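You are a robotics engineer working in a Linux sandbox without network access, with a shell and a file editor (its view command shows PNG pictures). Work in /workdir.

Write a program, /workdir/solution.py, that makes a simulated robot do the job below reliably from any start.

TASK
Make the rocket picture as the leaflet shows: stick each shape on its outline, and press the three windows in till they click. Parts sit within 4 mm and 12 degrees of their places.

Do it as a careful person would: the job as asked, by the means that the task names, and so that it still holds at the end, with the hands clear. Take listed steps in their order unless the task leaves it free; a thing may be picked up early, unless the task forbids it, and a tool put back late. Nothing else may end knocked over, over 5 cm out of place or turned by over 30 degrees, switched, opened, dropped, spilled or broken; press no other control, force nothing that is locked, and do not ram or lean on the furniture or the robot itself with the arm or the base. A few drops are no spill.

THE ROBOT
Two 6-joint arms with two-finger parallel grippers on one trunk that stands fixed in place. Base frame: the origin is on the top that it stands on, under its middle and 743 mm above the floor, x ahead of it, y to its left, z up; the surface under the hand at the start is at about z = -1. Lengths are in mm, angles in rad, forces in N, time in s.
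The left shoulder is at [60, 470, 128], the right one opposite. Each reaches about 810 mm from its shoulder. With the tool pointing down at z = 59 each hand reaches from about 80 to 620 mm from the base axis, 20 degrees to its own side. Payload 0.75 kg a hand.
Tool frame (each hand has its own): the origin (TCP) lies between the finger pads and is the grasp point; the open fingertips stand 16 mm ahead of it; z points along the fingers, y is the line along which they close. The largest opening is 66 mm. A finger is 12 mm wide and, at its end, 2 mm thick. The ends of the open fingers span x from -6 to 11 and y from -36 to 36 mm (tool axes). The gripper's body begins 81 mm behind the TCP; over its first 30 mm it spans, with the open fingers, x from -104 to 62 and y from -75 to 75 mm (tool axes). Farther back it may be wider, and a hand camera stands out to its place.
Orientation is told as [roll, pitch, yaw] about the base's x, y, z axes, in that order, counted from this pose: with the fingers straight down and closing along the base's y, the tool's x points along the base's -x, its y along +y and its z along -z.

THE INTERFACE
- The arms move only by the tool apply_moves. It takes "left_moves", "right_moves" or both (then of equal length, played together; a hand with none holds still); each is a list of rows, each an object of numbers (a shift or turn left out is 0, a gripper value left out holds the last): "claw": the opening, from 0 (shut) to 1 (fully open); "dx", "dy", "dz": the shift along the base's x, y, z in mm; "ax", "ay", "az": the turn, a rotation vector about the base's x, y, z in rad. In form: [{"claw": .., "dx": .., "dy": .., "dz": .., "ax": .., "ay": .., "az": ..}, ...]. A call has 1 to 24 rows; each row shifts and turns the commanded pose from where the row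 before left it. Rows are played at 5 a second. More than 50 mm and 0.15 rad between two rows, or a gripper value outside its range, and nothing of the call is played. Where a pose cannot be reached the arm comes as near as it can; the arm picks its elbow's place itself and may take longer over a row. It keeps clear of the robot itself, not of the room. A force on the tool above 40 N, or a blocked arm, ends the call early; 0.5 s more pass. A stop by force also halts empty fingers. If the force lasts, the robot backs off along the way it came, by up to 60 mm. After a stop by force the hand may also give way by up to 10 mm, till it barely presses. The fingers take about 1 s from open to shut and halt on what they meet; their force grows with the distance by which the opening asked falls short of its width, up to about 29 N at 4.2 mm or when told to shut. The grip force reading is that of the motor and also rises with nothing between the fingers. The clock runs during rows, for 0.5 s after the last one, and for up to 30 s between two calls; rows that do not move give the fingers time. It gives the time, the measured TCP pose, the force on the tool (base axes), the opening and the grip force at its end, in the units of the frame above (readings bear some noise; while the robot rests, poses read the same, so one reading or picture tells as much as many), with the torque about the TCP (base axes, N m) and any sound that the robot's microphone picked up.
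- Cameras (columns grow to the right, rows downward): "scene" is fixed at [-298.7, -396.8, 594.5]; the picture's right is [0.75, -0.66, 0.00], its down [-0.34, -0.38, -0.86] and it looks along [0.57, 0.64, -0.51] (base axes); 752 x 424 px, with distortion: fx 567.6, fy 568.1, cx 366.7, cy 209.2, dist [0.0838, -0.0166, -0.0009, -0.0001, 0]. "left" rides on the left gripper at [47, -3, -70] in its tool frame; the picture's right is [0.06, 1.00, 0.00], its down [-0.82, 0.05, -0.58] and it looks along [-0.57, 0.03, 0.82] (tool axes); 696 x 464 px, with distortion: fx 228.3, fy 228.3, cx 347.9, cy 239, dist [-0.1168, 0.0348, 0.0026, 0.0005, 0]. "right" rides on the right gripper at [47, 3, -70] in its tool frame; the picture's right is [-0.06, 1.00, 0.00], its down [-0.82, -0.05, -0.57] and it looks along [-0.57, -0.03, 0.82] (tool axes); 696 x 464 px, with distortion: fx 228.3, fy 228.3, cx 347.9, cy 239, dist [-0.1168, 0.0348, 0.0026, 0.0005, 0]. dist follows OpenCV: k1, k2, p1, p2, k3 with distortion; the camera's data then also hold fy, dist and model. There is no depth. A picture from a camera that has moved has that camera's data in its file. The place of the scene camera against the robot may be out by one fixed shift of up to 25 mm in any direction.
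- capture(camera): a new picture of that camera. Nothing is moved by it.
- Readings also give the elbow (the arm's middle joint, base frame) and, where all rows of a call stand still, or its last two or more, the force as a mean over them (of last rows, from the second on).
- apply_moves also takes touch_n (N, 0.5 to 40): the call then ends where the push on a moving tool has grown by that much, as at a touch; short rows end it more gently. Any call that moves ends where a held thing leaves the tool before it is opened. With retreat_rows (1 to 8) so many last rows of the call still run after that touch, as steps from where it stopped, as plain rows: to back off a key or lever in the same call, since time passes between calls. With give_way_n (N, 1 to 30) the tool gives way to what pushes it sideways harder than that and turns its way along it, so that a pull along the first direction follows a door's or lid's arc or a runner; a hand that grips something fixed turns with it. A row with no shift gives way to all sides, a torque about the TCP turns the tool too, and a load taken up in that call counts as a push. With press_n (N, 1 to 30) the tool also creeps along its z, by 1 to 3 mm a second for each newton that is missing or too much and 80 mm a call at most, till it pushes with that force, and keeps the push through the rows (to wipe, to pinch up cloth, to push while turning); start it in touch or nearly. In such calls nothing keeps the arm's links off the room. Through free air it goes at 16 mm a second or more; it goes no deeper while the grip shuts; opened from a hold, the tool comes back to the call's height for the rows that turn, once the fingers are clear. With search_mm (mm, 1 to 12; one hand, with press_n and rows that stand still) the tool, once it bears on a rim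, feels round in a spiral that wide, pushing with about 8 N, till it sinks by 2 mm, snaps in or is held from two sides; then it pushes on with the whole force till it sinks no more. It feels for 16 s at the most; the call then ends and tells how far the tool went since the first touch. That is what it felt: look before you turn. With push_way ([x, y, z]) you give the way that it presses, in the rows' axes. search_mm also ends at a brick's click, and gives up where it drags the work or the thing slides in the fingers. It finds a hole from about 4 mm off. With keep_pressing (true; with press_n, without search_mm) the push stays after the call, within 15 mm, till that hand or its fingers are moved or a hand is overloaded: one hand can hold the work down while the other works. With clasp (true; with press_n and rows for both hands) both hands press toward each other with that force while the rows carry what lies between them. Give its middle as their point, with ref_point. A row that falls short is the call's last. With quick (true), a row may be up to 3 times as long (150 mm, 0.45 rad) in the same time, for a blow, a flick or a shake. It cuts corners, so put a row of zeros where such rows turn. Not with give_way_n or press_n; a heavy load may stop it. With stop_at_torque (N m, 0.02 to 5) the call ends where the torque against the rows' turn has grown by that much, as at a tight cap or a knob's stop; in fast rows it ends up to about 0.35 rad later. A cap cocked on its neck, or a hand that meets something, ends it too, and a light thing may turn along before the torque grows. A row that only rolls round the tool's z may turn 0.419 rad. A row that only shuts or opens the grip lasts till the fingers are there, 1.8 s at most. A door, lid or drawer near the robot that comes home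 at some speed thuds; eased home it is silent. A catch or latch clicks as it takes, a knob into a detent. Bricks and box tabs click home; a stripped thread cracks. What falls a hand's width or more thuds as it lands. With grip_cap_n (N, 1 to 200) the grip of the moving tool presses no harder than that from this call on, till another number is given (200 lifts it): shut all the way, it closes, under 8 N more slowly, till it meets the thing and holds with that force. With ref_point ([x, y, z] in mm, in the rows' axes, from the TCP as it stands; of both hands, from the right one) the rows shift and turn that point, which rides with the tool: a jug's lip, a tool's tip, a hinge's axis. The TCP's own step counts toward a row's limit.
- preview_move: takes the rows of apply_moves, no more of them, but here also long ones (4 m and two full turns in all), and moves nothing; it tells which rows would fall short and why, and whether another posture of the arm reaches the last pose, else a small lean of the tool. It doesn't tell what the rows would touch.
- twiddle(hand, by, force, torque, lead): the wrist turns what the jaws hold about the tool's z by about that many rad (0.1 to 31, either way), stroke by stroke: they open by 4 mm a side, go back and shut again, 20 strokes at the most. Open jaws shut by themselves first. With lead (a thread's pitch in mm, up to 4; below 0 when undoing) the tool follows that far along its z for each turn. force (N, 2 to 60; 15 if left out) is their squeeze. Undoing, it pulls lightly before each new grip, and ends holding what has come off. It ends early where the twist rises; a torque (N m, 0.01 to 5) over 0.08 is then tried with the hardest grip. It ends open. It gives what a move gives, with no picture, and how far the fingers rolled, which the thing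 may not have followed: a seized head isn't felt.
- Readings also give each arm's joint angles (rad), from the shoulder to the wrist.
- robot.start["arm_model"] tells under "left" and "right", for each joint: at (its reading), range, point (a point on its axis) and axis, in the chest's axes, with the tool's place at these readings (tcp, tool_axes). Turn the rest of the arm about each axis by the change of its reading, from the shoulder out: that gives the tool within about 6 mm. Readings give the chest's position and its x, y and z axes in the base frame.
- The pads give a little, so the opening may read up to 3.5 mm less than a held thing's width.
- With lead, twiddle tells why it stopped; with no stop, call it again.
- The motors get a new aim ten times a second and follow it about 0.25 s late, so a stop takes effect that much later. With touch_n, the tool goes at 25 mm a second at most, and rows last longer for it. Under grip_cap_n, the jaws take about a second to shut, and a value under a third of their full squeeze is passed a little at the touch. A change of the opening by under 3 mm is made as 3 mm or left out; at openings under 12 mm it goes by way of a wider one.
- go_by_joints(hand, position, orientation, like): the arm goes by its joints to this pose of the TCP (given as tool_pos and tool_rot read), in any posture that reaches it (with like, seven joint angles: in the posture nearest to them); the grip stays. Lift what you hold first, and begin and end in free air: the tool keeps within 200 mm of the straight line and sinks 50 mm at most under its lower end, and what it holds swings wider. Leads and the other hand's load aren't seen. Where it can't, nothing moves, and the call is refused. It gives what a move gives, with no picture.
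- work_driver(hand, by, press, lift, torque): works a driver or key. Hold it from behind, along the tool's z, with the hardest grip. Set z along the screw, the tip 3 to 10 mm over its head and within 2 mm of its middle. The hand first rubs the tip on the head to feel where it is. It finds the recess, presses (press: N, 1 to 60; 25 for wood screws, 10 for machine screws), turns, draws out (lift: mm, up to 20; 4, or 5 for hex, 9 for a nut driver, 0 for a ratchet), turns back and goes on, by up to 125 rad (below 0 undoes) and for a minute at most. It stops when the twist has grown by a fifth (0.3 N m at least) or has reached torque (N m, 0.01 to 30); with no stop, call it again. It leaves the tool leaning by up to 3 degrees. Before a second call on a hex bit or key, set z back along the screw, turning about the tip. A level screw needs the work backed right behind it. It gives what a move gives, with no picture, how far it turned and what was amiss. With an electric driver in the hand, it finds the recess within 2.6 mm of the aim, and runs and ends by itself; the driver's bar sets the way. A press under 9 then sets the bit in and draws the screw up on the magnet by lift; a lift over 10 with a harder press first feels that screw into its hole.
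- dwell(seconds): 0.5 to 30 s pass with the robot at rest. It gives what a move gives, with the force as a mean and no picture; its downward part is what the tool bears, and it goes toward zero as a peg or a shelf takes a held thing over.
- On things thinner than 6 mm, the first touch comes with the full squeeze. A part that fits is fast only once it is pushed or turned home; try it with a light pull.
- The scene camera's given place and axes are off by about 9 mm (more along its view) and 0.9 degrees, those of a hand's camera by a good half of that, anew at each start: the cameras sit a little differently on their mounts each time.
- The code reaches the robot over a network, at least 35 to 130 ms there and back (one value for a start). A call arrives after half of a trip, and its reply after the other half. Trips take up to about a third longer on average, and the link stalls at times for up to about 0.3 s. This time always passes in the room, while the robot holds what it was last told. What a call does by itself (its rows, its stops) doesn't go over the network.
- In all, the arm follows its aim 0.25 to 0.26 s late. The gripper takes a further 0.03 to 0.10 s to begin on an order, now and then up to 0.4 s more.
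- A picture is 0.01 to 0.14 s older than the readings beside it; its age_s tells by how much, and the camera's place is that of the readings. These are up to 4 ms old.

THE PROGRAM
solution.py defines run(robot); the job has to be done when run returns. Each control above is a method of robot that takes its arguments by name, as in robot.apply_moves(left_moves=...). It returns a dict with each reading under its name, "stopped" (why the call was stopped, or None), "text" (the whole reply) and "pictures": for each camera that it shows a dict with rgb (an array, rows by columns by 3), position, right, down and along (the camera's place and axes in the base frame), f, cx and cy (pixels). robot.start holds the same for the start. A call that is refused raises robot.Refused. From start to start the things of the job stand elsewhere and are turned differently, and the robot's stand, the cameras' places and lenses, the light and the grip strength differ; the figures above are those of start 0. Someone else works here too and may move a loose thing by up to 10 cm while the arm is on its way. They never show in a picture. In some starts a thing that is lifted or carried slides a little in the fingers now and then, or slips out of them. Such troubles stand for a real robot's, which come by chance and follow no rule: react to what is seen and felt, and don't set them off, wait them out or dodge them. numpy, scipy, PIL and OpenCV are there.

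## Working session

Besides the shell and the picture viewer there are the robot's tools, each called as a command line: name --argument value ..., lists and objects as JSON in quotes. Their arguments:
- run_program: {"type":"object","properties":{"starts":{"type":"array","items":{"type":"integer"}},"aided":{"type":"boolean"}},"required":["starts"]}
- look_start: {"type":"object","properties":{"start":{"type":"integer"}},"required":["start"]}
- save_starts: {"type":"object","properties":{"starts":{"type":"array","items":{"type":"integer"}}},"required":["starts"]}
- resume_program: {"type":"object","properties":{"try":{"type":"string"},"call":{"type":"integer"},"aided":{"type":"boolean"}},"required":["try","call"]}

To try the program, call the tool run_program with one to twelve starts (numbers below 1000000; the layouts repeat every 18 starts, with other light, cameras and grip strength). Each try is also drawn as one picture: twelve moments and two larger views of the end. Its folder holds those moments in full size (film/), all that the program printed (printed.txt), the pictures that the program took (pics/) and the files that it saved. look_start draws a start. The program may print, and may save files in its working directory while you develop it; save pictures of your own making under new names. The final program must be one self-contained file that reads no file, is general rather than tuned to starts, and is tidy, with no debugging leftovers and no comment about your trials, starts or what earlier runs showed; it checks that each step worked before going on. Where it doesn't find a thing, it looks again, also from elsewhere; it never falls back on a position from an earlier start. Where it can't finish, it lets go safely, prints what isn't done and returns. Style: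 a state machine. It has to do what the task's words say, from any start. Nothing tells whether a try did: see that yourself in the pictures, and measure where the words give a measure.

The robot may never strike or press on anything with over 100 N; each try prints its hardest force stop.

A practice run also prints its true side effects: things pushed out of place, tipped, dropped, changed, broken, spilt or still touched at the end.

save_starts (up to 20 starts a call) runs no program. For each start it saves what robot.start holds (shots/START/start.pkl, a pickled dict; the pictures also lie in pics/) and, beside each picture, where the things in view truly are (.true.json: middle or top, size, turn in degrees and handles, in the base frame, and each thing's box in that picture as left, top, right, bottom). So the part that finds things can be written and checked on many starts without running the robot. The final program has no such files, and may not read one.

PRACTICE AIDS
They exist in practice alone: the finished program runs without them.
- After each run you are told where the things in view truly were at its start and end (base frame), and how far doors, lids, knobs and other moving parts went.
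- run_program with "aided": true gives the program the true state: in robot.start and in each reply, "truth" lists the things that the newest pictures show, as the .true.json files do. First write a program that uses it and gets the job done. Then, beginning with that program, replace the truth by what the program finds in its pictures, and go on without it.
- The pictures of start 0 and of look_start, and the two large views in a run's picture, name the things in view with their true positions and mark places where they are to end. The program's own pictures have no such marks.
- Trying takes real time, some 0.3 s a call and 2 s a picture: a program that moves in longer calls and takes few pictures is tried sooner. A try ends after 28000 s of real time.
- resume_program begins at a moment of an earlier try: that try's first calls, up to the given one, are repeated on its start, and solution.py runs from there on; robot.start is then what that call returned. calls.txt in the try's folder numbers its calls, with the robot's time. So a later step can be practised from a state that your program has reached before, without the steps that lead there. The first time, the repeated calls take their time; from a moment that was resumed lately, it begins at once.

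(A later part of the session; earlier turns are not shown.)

run_program --starts '[19,20,21,24,25,26,28,32,33,34,35,36]' --aided true

```text
start 19: the program ran to its end; ended at 47 s after 31 calls; force stops 0; side effects: none; picture: runs/008_start19/film.png
truly, at the start (base frame, mm): picture board middle [356.0, 1.0, -4.0], turned -96.0 degrees; rocket body middle [248.0, 293.0, -1.0], turned -125.0 degrees; nose cone middle [428.0, -254.0, -1.0], turned 138.0 degrees; flame shape middle [473.0, 174.0, -1.0], turned -13.0 degrees; flame shape middle [62.0, 94.0, -2.0], turned 102.0 degrees; flame shape middle [299.0, -323.0, -1.0], turned 14.0 degrees; flame shape middle [324.0, -162.0, -1.0], turned 160.0 degrees; star shape middle [289.0, -240.0, -1.0], turned -92.0 degrees; star shape middle [146.0, 37.0, -2.0], turned -26.0 degrees; star shape middle [379.0, -166.0, -1.0], turned -139.0 degrees; star shape middle [350.0, 145.0, -1.0], turned 84.0 degrees; window disc middle [234.0, -158.0, 1.0], turned -167.0 degrees; window disc middle [155.0, -30.0, -1.0], turned -83.0 degrees; window disc middle [435.0, -168.0, 1.0], turned -27.0 degrees; leaflet middle [624.0, -44.0, 125.0], turned -94.0 degrees; letter tile middle [301.0, -398.0, 20.0], turned -96.0 degrees
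truly, at the end (base frame, mm): picture board middle [356.0, 1.0, -4.0], turned -96.0 degrees; rocket body middle [248.0, 293.0, -1.0], turned -125.0 degrees; nose cone middle [428.0, -254.0, -1.0], turned 138.0 degrees; flame shape middle [473.0, 174.0, -1.0], turned -13.0 degrees; flame shape middle [62.0, 94.0, -2.0], turned 102.0 degrees; flame shape middle [299.0, -323.0, -1.0], turned 14.0 degrees; flame shape middle [324.0, -162.0, -1.0], turned 160.0 degrees; star shape middle [289.0, -240.0, -1.0], turned -92.0 degrees; star shape middle [146.0, 37.0, -2.0], turned -26.0 degrees; star shape middle [379.0, -166.0, -1.0], turned -139.0 degrees; star shape middle [350.0, 145.0, -1.0], turned 84.0 degrees; window disc middle [234.0, -158.0, 1.0], turned -167.0 degrees; window disc middle [155.0, -30.0, -1.0], turned -83.0 degrees; window disc middle [435.0, -168.0, 1.0], turned -27.0 degrees; letter tile middle [301.0, -398.0, 20.0], turned -96.0 degrees; letter tile middle [294.0, -460.0, 20.0], turned -96.0 degrees

start 20: the program ran to its end; ended at 49 s after 31 calls; force stops 0; side effects: none; picture: runs/008_start20/film.png
truly, at the start (base frame, mm): picture board middle [347.0, 19.0, 1.0], turned -95.0 degrees; rocket body middle [361.0, 203.0, 4.0], turned -7.0 degrees; nose cone middle [349.0, -240.0, 4.0], turned 56.0 degrees; flame shape middle [499.0, 170.0, 4.0], turned 165.0 degrees; flame shape middle [362.0, 292.0, 4.0], turned -100.0 degrees; flame shape middle [167.0, 160.0, 2.0], turned 92.0 degrees; flame shape middle [71.0, -113.0, 2.0], turned -128.0 degrees; star shape middle [267.0, -156.0, 4.0], turned 134.0 degrees; star shape middle [160.0, 280.0, 2.0], turned -94.0 degrees; star shape middle [149.0,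 -131.0, 2.0], turned -178.0 degrees; star shape middle [472.0, 268.0, 4.0], turned -94.0 degrees; window disc middle [427.0, -159.0, 5.0], turned 94.0 degrees; window disc middle [191.0, -318.0, 4.0], turned 153.0 degrees; window disc middle [173.0, 89.0, 4.0], turned -79.0 degrees; letter tile middle [289.0, -387.0, 24.0], turned -96.0 degrees; letter tile middle [370.0, -427.0, 24.0], turned -96.0 degrees
truly, at the end (base frame, mm): picture board middle [347.0, 19.0, 1.0], turned -95.0 degrees; rocket body middle [361.0, 203.0, 4.0], turned -7.0 degrees; nose cone middle [349.0, -240.0, 4.0], turned 56.0 degrees; flame shape middle [499.0, 170.0, 4.0], turned 165.0 degrees; flame shape middle [362.0, 292.0, 4.0], turned -100.0 degrees; flame shape middle [167.0, 160.0, 2.0], turned 92.0 degrees; flame shape middle [71.0, -113.0, 2.0], turned -128.0 degrees; star shape middle [267.0, -156.0, 4.0], turned 134.0 degrees; star shape middle [160.0, 280.0, 2.0], turned -94.0 degrees; star shape middle [149.0, -131.0, 2.0], turned -178.0 degrees; star shape middle [472.0, 268.0, 4.0], turned -94.0 degrees; window disc middle [427.0, -159.0, 5.0], turned 94.0 degrees; window disc middle [191.0, -318.0, 4.0], turned 153.0 degrees; window disc middle [173.0, 89.0, 4.0], turned -79.0 degrees; letter tile middle [370.0, -427.0, 24.0], turned -96.0 degrees; letter tile middle [283.0, -449.0, 24.0], turned -96.0 degrees

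start 21: the program ran to its end; ended at 49 s after 31 calls; force stops 0; side effects: none; picture: runs/008_start21/film.png
truly, at the start (base frame, mm): picture board middle [253.0, 139.0, 2.0], turned -78.0 degrees; rocket body middle [283.0, 344.0, 5.0], turned -54.0 degrees; nose cone middle [355.0, -114.0, 5.0], turned 36.0 degrees; flame shape middle [285.0, 435.0, 5.0], turned 83.0 degrees; flame shape middle [147.0, 352.0, 5.0], turned 149.0 degrees; flame shape middle [150.0, -30.0, 5.0], turned 26.0 degrees; flame shape middle [19.0, 141.0, 3.0], turned 123.0 degrees; star shape middle [222.0, -224.0, 3.0], turned -77.0 degrees; star shape middle [39.0, 309.0, 3.0], turned -102.0 degrees; star shape middle [186.0, -147.0, 5.0], turned -118.0 degrees; star shape middle [197.0, 421.0, 5.0], turned 63.0 degrees; window disc middle [193.0, -8.0, 6.0], turned 161.0 degrees; window disc middle [387.0, -24.0, 6.0], turned -9.0 degrees; window disc middle [283.0, -15.0, 6.0], turned -172.0 degrees; leaflet middle [519.0, 230.0, 131.0], turned -78.0 degrees; letter tile middle [324.0, -258.0, 25.0], turned -78.0 degrees
truly, at the end (base frame, mm): picture board middle [253.0, 139.0, 2.0], turned -78.0 degrees; rocket body middle [283.0, 344.0, 5.0], turned -54.0 degrees; nose cone middle [355.0, -114.0, 5.0], turned 36.0 degrees; flame shape middle [285.0, 435.0, 5.0], turned 83.0 degrees; flame shape middle [147.0, 352.0, 5.0], turned 149.0 degrees; flame shape middle [150.0, -30.0, 5.0], turned 26.0 degrees; flame shape middle [19.0, 141.0, 3.0], turned 123.0 degrees; star shape middle [222.0, -224.0, 3.0], turned -77.0 degrees; star shape middle [39.0, 309.0, 3.0], turned -102.0 degrees; star shape middle [186.0, -147.0, 5.0], turned -118.0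 degrees; star shape middle [197.0, 421.0, 5.0], turned 63.0 degrees; window disc middle [193.0, -8.0, 6.0], turned 161.0 degrees; window disc middle [387.0, -24.0, 6.0], turned -9.0 degrees; window disc middle [283.0, -15.0, 6.0], turned -172.0 degrees; letter tile middle [349.0, -380.0, 25.0], turned -78.0 degrees; letter tile middle [266.0, -397.0, 25.0], turned -78.0 degrees

start 24: the program ran to its end; ended at 51 s after 31 calls; force stops 0; side effects: none; picture: runs/008_start24/film.png
truly, at the start (base frame, mm): picture board middle [346.0, 97.0, -2.0], turned -97.0 degrees; rocket body middle [436.0, 366.0, 1.0], turned 34.0 degrees; nose cone middle [257.0, -225.0, 0.0], turned -44.0 degrees; flame shape middle [126.0, 152.0, -1.0], turned 139.0 degrees; flame shape middle [69.0, 185.0, -1.0], turned -157.0 degrees; flame shape middle [388.0, -62.0, 1.0], turned -177.0 degrees; flame shape middle [375.0, -248.0, -1.0], turned 110.0 degrees; star shape middle [118.0, -78.0, -1.0], turned -135.0 degrees; star shape middle [279.0, 358.0, 1.0], turned 99.0 degrees; star shape middle [128.0, 51.0, -1.0], turned -44.0 degrees; star shape middle [82.0, 265.0, -1.0], turned -147.0 degrees; window disc middle [333.0, 212.0, 2.0], turned 74.0 degrees; window disc middle [361.0, 262.0, 2.0], turned 57.0 degrees; window disc middle [338.0, -115.0, 2.0], turned 126.0 degrees; letter tile middle [287.0, -302.0, 21.0], turned -97.0 degrees; letter tile middle [203.0, -291.0, 21.0], turned -97.0 degrees
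truly, at the end (base frame, mm): picture board middle [346.0, 97.0, -2.0], turned -97.0 degrees; rocket body middle [436.0, 366.0, 1.0], turned 34.0 degrees; nose cone middle [257.0, -225.0, 0.0], turned -44.0 degrees; flame shape middle [126.0, 152.0, -1.0], turned 139.0 degrees; flame shape middle [69.0, 185.0, -1.0], turned -157.0 degrees; flame shape middle [388.0, -62.0, 1.0], turned -177.0 degrees; flame shape middle [375.0, -248.0, -1.0], turned 110.0 degrees; star shape middle [118.0, -78.0, -1.0], turned -135.0 degrees; star shape middle [279.0, 358.0, 1.0], turned 99.0 degrees; star shape middle [128.0, 51.0, -1.0], turned -44.0 degrees; star shape middle [82.0, 265.0, -1.0], turned -147.0 degrees; window disc middle [333.0, 212.0, 2.0], turned 74.0 degrees; window disc middle [361.0, 262.0, 2.0], turned 57.0 degrees; window disc middle [338.0, -115.0, 2.0], turned 126.0 degrees; letter tile middle [360.0, -404.0, 21.0], turned -97.0 degrees; letter tile middle [272.0, -425.0, 21.0], turned -97.0 degrees

start 25: the program ran to its end; ended at 48 s after 31 calls; force stops 0; side effects: none; picture: runs/008_start25/film.png
truly, at the start (base frame, mm): picture board middle [329.0, 65.0, -5.0], turned -83.0 degrees; rocket body middle [318.0, 277.0, -2.0], turned -74.0 degrees; nose cone middle [167.0, -144.0, -3.0], turned -26.0 degrees; flame shape middle [422.0, 304.0, -2.0], turned -169.0 degrees; flame shape middle [206.0, 205.0, -2.0], turned 141.0 degrees; flame shape middle [311.0, -170.0, -2.0], turned 102.0 degrees; flame shape middle [255.0, -106.0, -2.0], turned -144.0 degrees; star shape middle [387.0, -150.0, -2.0], turned 58.0 degrees; star shape middle [360.0, 366.0, -2.0], turned 60.0 degrees; star shape middle [418.0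, -258.0, -3.0], turned -114.0 degrees; star shape middle [212.0, 344.0, -2.0], turned -76.0 degrees; window disc middle [142.0, 119.0, -2.0], turned 126.0 degrees; window disc middle [360.0, -88.0, 0.0], turned 25.0 degrees; window disc middle [77.0, 21.0, -2.0], turned -4.0 degrees; leaflet middle [605.0, 99.0, 124.0], turned -82.0 degrees; letter tile middle [286.0, -347.0, 19.0], turned -83.0 degrees
truly, at the end (base frame, mm): picture board middle [329.0, 65.0, -5.0], turned -83.0 degrees; rocket body middle [318.0, 277.0, -2.0], turned -74.0 degrees; flame shape middle [422.0, 304.0, -2.0], turned -169.0 degrees; flame shape middle [206.0, 205.0, -2.0], turned 141.0 degrees; flame shape middle [311.0, -170.0, -2.0], turned 102.0 degrees; flame shape middle [255.0, -106.0, -2.0], turned -144.0 degrees; star shape middle [387.0, -150.0, -2.0], turned 58.0 degrees; star shape middle [360.0, 366.0, -2.0], turned 60.0 degrees; star shape middle [418.0, -258.0, -3.0], turned -114.0 degrees; star shape middle [212.0, 344.0, -2.0], turned -76.0 degrees; window disc middle [142.0, 119.0, -2.0], turned 126.0 degrees; window disc middle [360.0, -88.0, 0.0], turned 25.0 degrees; window disc middle [77.0, 21.0, -2.0], turned -4.0 degrees; letter tile middle [293.0, -409.0, 19.0], turned -83.0 degrees; letter tile middle [301.0, -470.0, 19.0], turned -83.0 degrees; letter tile middle [378.0, -398.0, 19.0], turned -83.0 degrees

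start 26: the program ran to its end; ended at 49 s after 31 calls; force stops 0; side effects: none; picture: runs/008_start26/film.png
truly, at the start (base frame, mm): picture board middle [301.0, 129.0, -6.0], turned -86.0 degrees; rocket body middle [257.0, 271.0, -3.0], turned -84.0 degrees; nose cone middle [366.0, -73.0, -3.0], turned -91.0 degrees; flame shape middle [303.0, 371.0, -3.0], turned -114.0 degrees; flame shape middle [228.0, 473.0, -4.0], turned 174.0 degrees; flame shape middle [49.0, 156.0, -4.0], turned -84.0 degrees; flame shape middle [263.0, -92.0, -3.0], turned 55.0 degrees; star shape middle [270.0, -226.0, -4.0], turned 101.0 degrees; star shape middle [190.0, 354.0, -3.0], turned 92.0 degrees; star shape middle [143.0, -68.0, -4.0], turned -139.0 degrees; star shape middle [369.0, 301.0, -3.0], turned -68.0 degrees; window disc middle [234.0, -147.0, -1.0], turned 175.0 degrees; window disc middle [360.0, -141.0, -1.0], turned -60.0 degrees; window disc middle [123.0, 273.0, -3.0], turned -109.0 degrees; leaflet middle [573.0, 148.0, 123.0], turned -83.0 degrees; letter tile middle [321.0, -274.0, 18.0], turned -86.0 degrees
truly, at the end (base frame, mm): picture board middle [301.0, 129.0, -6.0], turned -86.0 degrees; rocket body middle [257.0, 271.0, -3.0], turned -84.0 degrees; nose cone middle [366.0, -73.0, -3.0], turned -91.0 degrees; flame shape middle [303.0, 371.0, -3.0], turned -114.0 degrees; flame shape middle [228.0, 473.0, -4.0], turned 174.0 degrees; flame shape middle [49.0, 156.0, -4.0], turned -84.0 degrees; flame shape middle [263.0, -92.0, -3.0], turned 55.0 degrees; star shape middle [270.0, -226.0, -4.0], turned 101.0 degrees; star shape middle [190.0, 354.0, -3.0], turned 92.0 degrees; star shape middle [143.0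, -68.0, -4.0], turned -139.0 degrees; star shape middle [369.0, 301.0, -3.0], turned -68.0 degrees; window disc middle [234.0, -147.0, -1.0], turned 175.0 degrees; window disc middle [360.0, -141.0, -1.0], turned -60.0 degrees; window disc middle [123.0, 273.0, -3.0], turned -109.0 degrees; letter tile middle [331.0, -398.0, 18.0], turned -86.0 degrees; letter tile middle [246.0, -404.0, 18.0], turned -86.0 degrees

start 28: the program ran to its end; ended at 48 s after 31 calls; force stops 0; side effects: none; picture: runs/008_start28/film.png
truly, at the start (base frame, mm): picture board middle [222.0, 104.0, 2.0], turned 87.0 degrees; rocket body middle [258.0, 414.0, 3.0], turned -100.0 degrees; nose cone middle [406.0, 6.0, 5.0], turned -71.0 degrees; flame shape middle [370.0, 346.0, 5.0], turned 114.0 degrees; flame shape middle [464.0, 296.0, 5.0], turned -41.0 degrees; flame shape middle [216.0, -53.0, 5.0], turned -46.0 degrees; flame shape middle [446.0, -111.0, 5.0], turned 55.0 degrees; star shape middle [311.0, -70.0, 5.0], turned 122.0 degrees; star shape middle [234.0, 271.0, 5.0], turned -21.0 degrees; star shape middle [81.0, -78.0, 3.0], turned -116.0 degrees; star shape middle [393.0, 279.0, 5.0], turned 155.0 degrees; window disc middle [368.0, -163.0, 6.0], turned 148.0 degrees; window disc middle [412.0, -175.0, 6.0], turned 176.0 degrees; window disc middle [405.0, 151.0, 6.0], turned -87.0 degrees; leaflet middle [600.0, 9.0, 131.0], turned -91.0 degrees; letter tile middle [308.0, -366.0, 25.0], turned -91.0 degrees
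truly, at the end (base frame, mm): picture board middle [222.0, 104.0, 2.0], turned 87.0 degrees; rocket body middle [258.0, 414.0, 3.0], turned -100.0 degrees; nose cone middle [406.0, 6.0, 5.0], turned -71.0 degrees; flame shape middle [370.0, 346.0, 5.0], turned 114.0 degrees; flame shape middle [464.0, 296.0, 5.0], turned -41.0 degrees; flame shape middle [216.0, -53.0, 5.0], turned -46.0 degrees; flame shape middle [446.0, -111.0, 5.0], turned 55.0 degrees; star shape middle [311.0, -70.0, 5.0], turned 122.0 degrees; star shape middle [234.0, 271.0, 5.0], turned -21.0 degrees; star shape middle [81.0, -78.0, 3.0], turned -116.0 degrees; star shape middle [393.0, 279.0, 5.0], turned 155.0 degrees; window disc middle [368.0, -163.0, 6.0], turned 148.0 degrees; window disc middle [412.0, -175.0, 6.0], turned 176.0 degrees; window disc middle [405.0, 151.0, 6.0], turned -87.0 degrees; letter tile middle [307.0, -428.0, 25.0], turned -91.0 degrees; letter tile middle [306.0, -490.0, 25.0], turned -91.0 degrees

start 32: the program ran to its end; ended at 48 s after 31 calls; force stops 0; side effects: none; picture: runs/008_start32/film.png
truly, at the start (base frame, mm): picture board middle [326.0, 66.0, -2.0], turned -94.0 degrees; rocket body middle [338.0, 256.0, 1.0], turned -81.0 degrees; nose cone middle [215.0, -231.0, 1.0], turned 59.0 degrees; flame shape middle [47.0, 241.0, 0.0], turned -25.0 degrees; flame shape middle [435.0, 211.0, 1.0], turned 13.0 degrees; flame shape middle [119.0, -64.0, 0.0], turned -62.0 degrees; flame shape middle [76.0, 148.0, 0.0], turned -52.0 degrees; star shape middle [305.0, -149.0, 1.0], turned -16.0 degrees; star shape middle [227.0, 270.0, 1.0], turned -43.0 degrees; star shape middle [188.0, -159.0, 1.0], turned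 -15.0 degrees; star shape middle [109.0, 58.0, 0.0], turned 106.0 degrees; window disc middle [280.0, -274.0, 1.0], turned -97.0 degrees; window disc middle [221.0, -56.0, 3.0], turned -61.0 degrees; window disc middle [296.0, -97.0, 3.0], turned -23.0 degrees; leaflet middle [576.0, 25.0, 127.0], turned -92.0 degrees; letter tile middle [281.0, -331.0, 22.0], turned -93.0 degrees
truly, at the end (base frame, mm): picture board middle [326.0, 66.0, -2.0], turned -94.0 degrees; rocket body middle [338.0, 256.0, 1.0], turned -81.0 degrees; nose cone middle [215.0, -231.0, 1.0], turned 59.0 degrees; flame shape middle [47.0, 241.0, 0.0], turned -25.0 degrees; flame shape middle [435.0, 211.0, 1.0], turned 13.0 degrees; flame shape middle [119.0, -64.0, 0.0], turned -62.0 degrees; flame shape middle [76.0, 148.0, 0.0], turned -52.0 degrees; star shape middle [305.0, -149.0, 1.0], turned -16.0 degrees; star shape middle [227.0, 270.0, 1.0], turned -43.0 degrees; star shape middle [188.0, -159.0, 1.0], turned -15.0 degrees; star shape middle [109.0, 58.0, 0.0], turned 106.0 degrees; window disc middle [280.0, -274.0, 1.0], turned -97.0 degrees; window disc middle [221.0, -56.0, 3.0], turned -61.0 degrees; window disc middle [296.0, -97.0, 3.0], turned -23.0 degrees; letter tile middle [362.0, -428.0, 22.0], turned -93.0 degrees; letter tile middle [278.0, -393.0, 22.0], turned -93.0 degrees

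start 33: the program ran to its end; ended at 47 s after 31 calls; force stops 0; side effects: none; picture: runs/008_start33/film.png
truly, at the start (base frame, mm): picture board middle [319.0, 42.0, -4.0], turned -76.0 degrees; rocket body middle [333.0, 231.0, -1.0], turned -51.0 degrees; nose cone middle [398.0, -119.0, -1.0], turned -163.0 degrees; flame shape middle [162.0, 277.0, -1.0], turned 57.0 degrees; flame shape middle [225.0, 455.0, -3.0], turned -23.0 degrees; flame shape middle [115.0, -82.0, -3.0], turned 126.0 degrees; flame shape middle [98.0, 35.0, -3.0], turned 94.0 degrees; star shape middle [315.0, -105.0, -1.0], turned 8.0 degrees; star shape middle [233.0, 322.0, -1.0], turned -133.0 degrees; star shape middle [166.0, -133.0, -3.0], turned -51.0 degrees; star shape middle [87.0, 238.0, -3.0], turned -20.0 degrees; window disc middle [265.0, -228.0, 0.0], turned -156.0 degrees; window disc middle [253.0, -145.0, 0.0], turned -77.0 degrees; window disc middle [319.0, -218.0, 0.0], turned -1.0 degrees; leaflet middle [597.0, 111.0, 125.0], turned -79.0 degrees; letter tile middle [380.0, -319.0, 19.0], turned -80.0 degrees
truly, at the end (base frame, mm): picture board middle [319.0, 42.0, -4.0], turned -76.0 degrees; rocket body middle [333.0, 231.0, -1.0], turned -51.0 degrees; nose cone middle [398.0, -119.0, -1.0], turned -163.0 degrees; flame shape middle [162.0, 277.0, -1.0], turned 57.0 degrees; flame shape middle [225.0, 455.0, -3.0], turned -23.0 degrees; flame shape middle [115.0, -82.0, -3.0], turned 126.0 degrees; flame shape middle [98.0, 35.0, -3.0], turned 94.0 degrees; star shape middle [315.0, -105.0, -1.0], turned 8.0 degrees; star shape middle [233.0, 322.0, -1.0], turned -133.0 degrees; star shape middle [166.0, -133.0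, -3.0], turned -51.0 degrees; star shape middle [87.0, 238.0, -3.0], turned -20.0 degrees; window disc middle [265.0, -228.0, 0.0], turned -156.0 degrees; window disc middle [253.0, -145.0, 0.0], turned -77.0 degrees; window disc middle [319.0, -218.0, 0.0], turned -1.0 degrees; letter tile middle [318.0, -456.0, 19.0], turned -80.0 degrees; letter tile middle [307.0, -395.0, 19.0], turned -80.0 degrees

start 34: the program ran to its end; ended at 48 s after 31 calls; force stops 0; side effects: none; picture: runs/008_start34/film.png
truly, at the start (base frame, mm): picture board middle [288.0, 66.0, 3.0], turned -77.0 degrees; rocket body middle [-15.0, 268.0, 5.0], turned -12.0 degrees; nose cone middle [373.0, -106.0, 6.0], turned -154.0 degrees; flame shape middle [186.0, 277.0, 6.0], turned -145.0 degrees; flame shape middle [294.0, 280.0, 6.0], turned 51.0 degrees; flame shape middle [37.0, 129.0, 5.0], turned 56.0 degrees; flame shape middle [92.0, -97.0, 5.0], turned -116.0 degrees; star shape middle [342.0, -192.0, 6.0], turned -130.0 degrees; star shape middle [190.0, 184.0, 6.0], turned -39.0 degrees; star shape middle [236.0, -137.0, 6.0], turned -178.0 degrees; star shape middle [124.0, 283.0, 6.0], turned -161.0 degrees; window disc middle [392.0, -277.0, 6.0], turned -58.0 degrees; window disc middle [477.0, -169.0, 8.0], turned 70.0 degrees; window disc middle [73.0, 10.0, 6.0], turned -6.0 degrees; leaflet middle [561.0, 132.0, 133.0], turned -77.0 degrees; letter tile middle [285.0, -348.0, 27.0], turned -77.0 degrees
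truly, at the end (base frame, mm): picture board middle [288.0, 66.0, 3.0], turned -77.0 degrees; rocket body middle [-15.0, 268.0, 5.0], turned -12.0 degrees; nose cone middle [373.0, -106.0, 6.0], turned -154.0 degrees; flame shape middle [186.0, 277.0, 6.0], turned -145.0 degrees; flame shape middle [294.0, 280.0, 6.0], turned 51.0 degrees; flame shape middle [37.0, 129.0, 5.0], turned 56.0 degrees; flame shape middle [92.0, -97.0, 5.0], turned -116.0 degrees; star shape middle [342.0, -192.0, 6.0], turned -130.0 degrees; star shape middle [190.0, 184.0, 6.0], turned -39.0 degrees; star shape middle [236.0, -137.0, 6.0], turned -178.0 degrees; star shape middle [124.0, 283.0, 6.0], turned -161.0 degrees; window disc middle [392.0, -277.0, 6.0], turned -58.0 degrees; window disc middle [477.0, -169.0, 8.0], turned 70.0 degrees; window disc middle [73.0, 10.0, 6.0], turned -6.0 degrees; letter tile middle [299.0, -408.0, 27.0], turned -77.0 degrees; letter tile middle [313.0, -468.0, 27.0], turned -77.0 degrees

start 35: the program ran to its end; ended at 48 s after 31 calls; force stops 0; side effects: none; picture: runs/008_start35/film.png
truly, at the start (base frame, mm): picture board middle [336.0, 72.0, 1.0], turned -86.0 degrees; rocket body middle [307.0, 287.0, 4.0], turned 16.0 degrees; nose cone middle [454.0, -116.0, 4.0], turned 123.0 degrees; flame shape middle [179.0, 279.0, 4.0], turned -173.0 degrees; flame shape middle [396.0, 411.0, 4.0], turned 2.0 degrees; flame shape middle [289.0, -152.0, 4.0], turned 39.0 degrees; flame shape middle [128.0, -184.0, 3.0], turned 165.0 degrees; star shape middle [372.0, -89.0, 4.0], turned 163.0 degrees; star shape middle [312.0, 430.0, 3.0], turned -51.0 degrees; star shape middle [326.0, -237.0, 4.0],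 turned 31.0 degrees; star shape middle [205.0, 430.0, 3.0], turned 0.0 degrees; window disc middle [93.0, 57.0, 4.0], turned 123.0 degrees; window disc middle [134.0, 129.0, 4.0], turned -134.0 degrees; window disc middle [415.0, -198.0, 6.0], turned -21.0 degrees; letter tile middle [273.0, -337.0, 25.0], turned -86.0 degrees; letter tile middle [358.0, -330.0, 25.0], turned -86.0 degrees
truly, at the end (base frame, mm): picture board middle [336.0, 72.0, 1.0], turned -86.0 degrees; rocket body middle [307.0, 287.0, 4.0], turned 16.0 degrees; nose cone middle [454.0, -116.0, 4.0], turned 123.0 degrees; flame shape middle [179.0, 279.0, 4.0], turned -173.0 degrees; flame shape middle [396.0, 411.0, 4.0], turned 2.0 degrees; flame shape middle [289.0, -152.0, 4.0], turned 39.0 degrees; flame shape middle [128.0, -184.0, 3.0], turned 165.0 degrees; star shape middle [372.0, -89.0, 4.0], turned 163.0 degrees; star shape middle [312.0, 430.0, 3.0], turned -51.0 degrees; star shape middle [326.0, -237.0, 4.0], turned 31.0 degrees; star shape middle [205.0, 430.0, 3.0], turned 0.0 degrees; window disc middle [93.0, 57.0, 4.0], turned 123.0 degrees; window disc middle [134.0, 129.0, 4.0], turned -134.0 degrees; window disc middle [415.0, -198.0, 6.0], turned -21.0 degrees; letter tile middle [367.0, -454.0, 25.0], turned -86.0 degrees; letter tile middle [362.0, -392.0, 25.0], turned -86.0 degrees

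start 36: the program ran to its end; ended at 48 s after 31 calls; force stops 0; side effects: none; picture: runs/008_start36/film.png
truly, at the start (base frame, mm): picture board middle [360.0, 184.0, 3.0], turned -94.0 degrees; rocket body middle [367.0, 362.0, 6.0], turned -60.0 degrees; nose cone middle [455.0, -9.0, 6.0], turned -115.0 degrees; flame shape middle [189.0, 193.0, 4.0], turned 14.0 degrees; flame shape middle [266.0, 408.0, 6.0], turned -37.0 degrees; flame shape middle [193.0, -18.0, 6.0], turned 127.0 degrees; flame shape middle [90.0, 27.0, 4.0], turned -136.0 degrees; star shape middle [335.0, -48.0, 6.0], turned 81.0 degrees; star shape middle [458.0, 561.0, 4.0], turned -80.0 degrees; star shape middle [82.0, 127.0, 4.0], turned 25.0 degrees; star shape middle [486.0, 411.0, 6.0], turned 127.0 degrees; window disc middle [394.0, -105.0, 7.0], turned 16.0 degrees; window disc middle [339.0, -164.0, 6.0], turned 89.0 degrees; window disc middle [315.0, 45.0, 7.0], turned 25.0 degrees; letter tile middle [237.0, -211.0, 26.0], turned -94.0 degrees; letter tile middle [322.0, -217.0, 26.0], turned -94.0 degrees
truly, at the end (base frame, mm): picture board middle [360.0, 184.0, 3.0], turned -94.0 degrees; rocket body middle [367.0, 362.0, 6.0], turned -60.0 degrees; nose cone middle [455.0, -9.0, 6.0], turned -115.0 degrees; flame shape middle [189.0, 193.0, 4.0], turned 14.0 degrees; flame shape middle [266.0, 408.0, 6.0], turned -37.0 degrees; flame shape middle [193.0, -18.0, 6.0], turned 127.0 degrees; flame shape middle [90.0, 27.0, 4.0], turned -136.0 degrees; star shape middle [335.0, -48.0, 6.0], turned 81.0 degrees; star shape middle [458.0, 561.0, 4.0], turned -80.0 degrees; star shape middle [82.0, 127.0, 4.0], turned 25.0 degrees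; star shape middle [486.0, 411.0, 6.0], turned 127.0 degrees; window disc middle [394.0, -105.0, 7.0], turned 16.0 degrees; window disc middle [339.0, -164.0, 6.0], turned 89.0 degrees; window disc middle [315.0, 45.0, 7.0], turned 25.0 degrees; letter tile middle [313.0, -341.0, 26.0], turned -94.0 degrees; letter stand middle [303.0, -554.0, 38.0], turned -94.0 degrees
```

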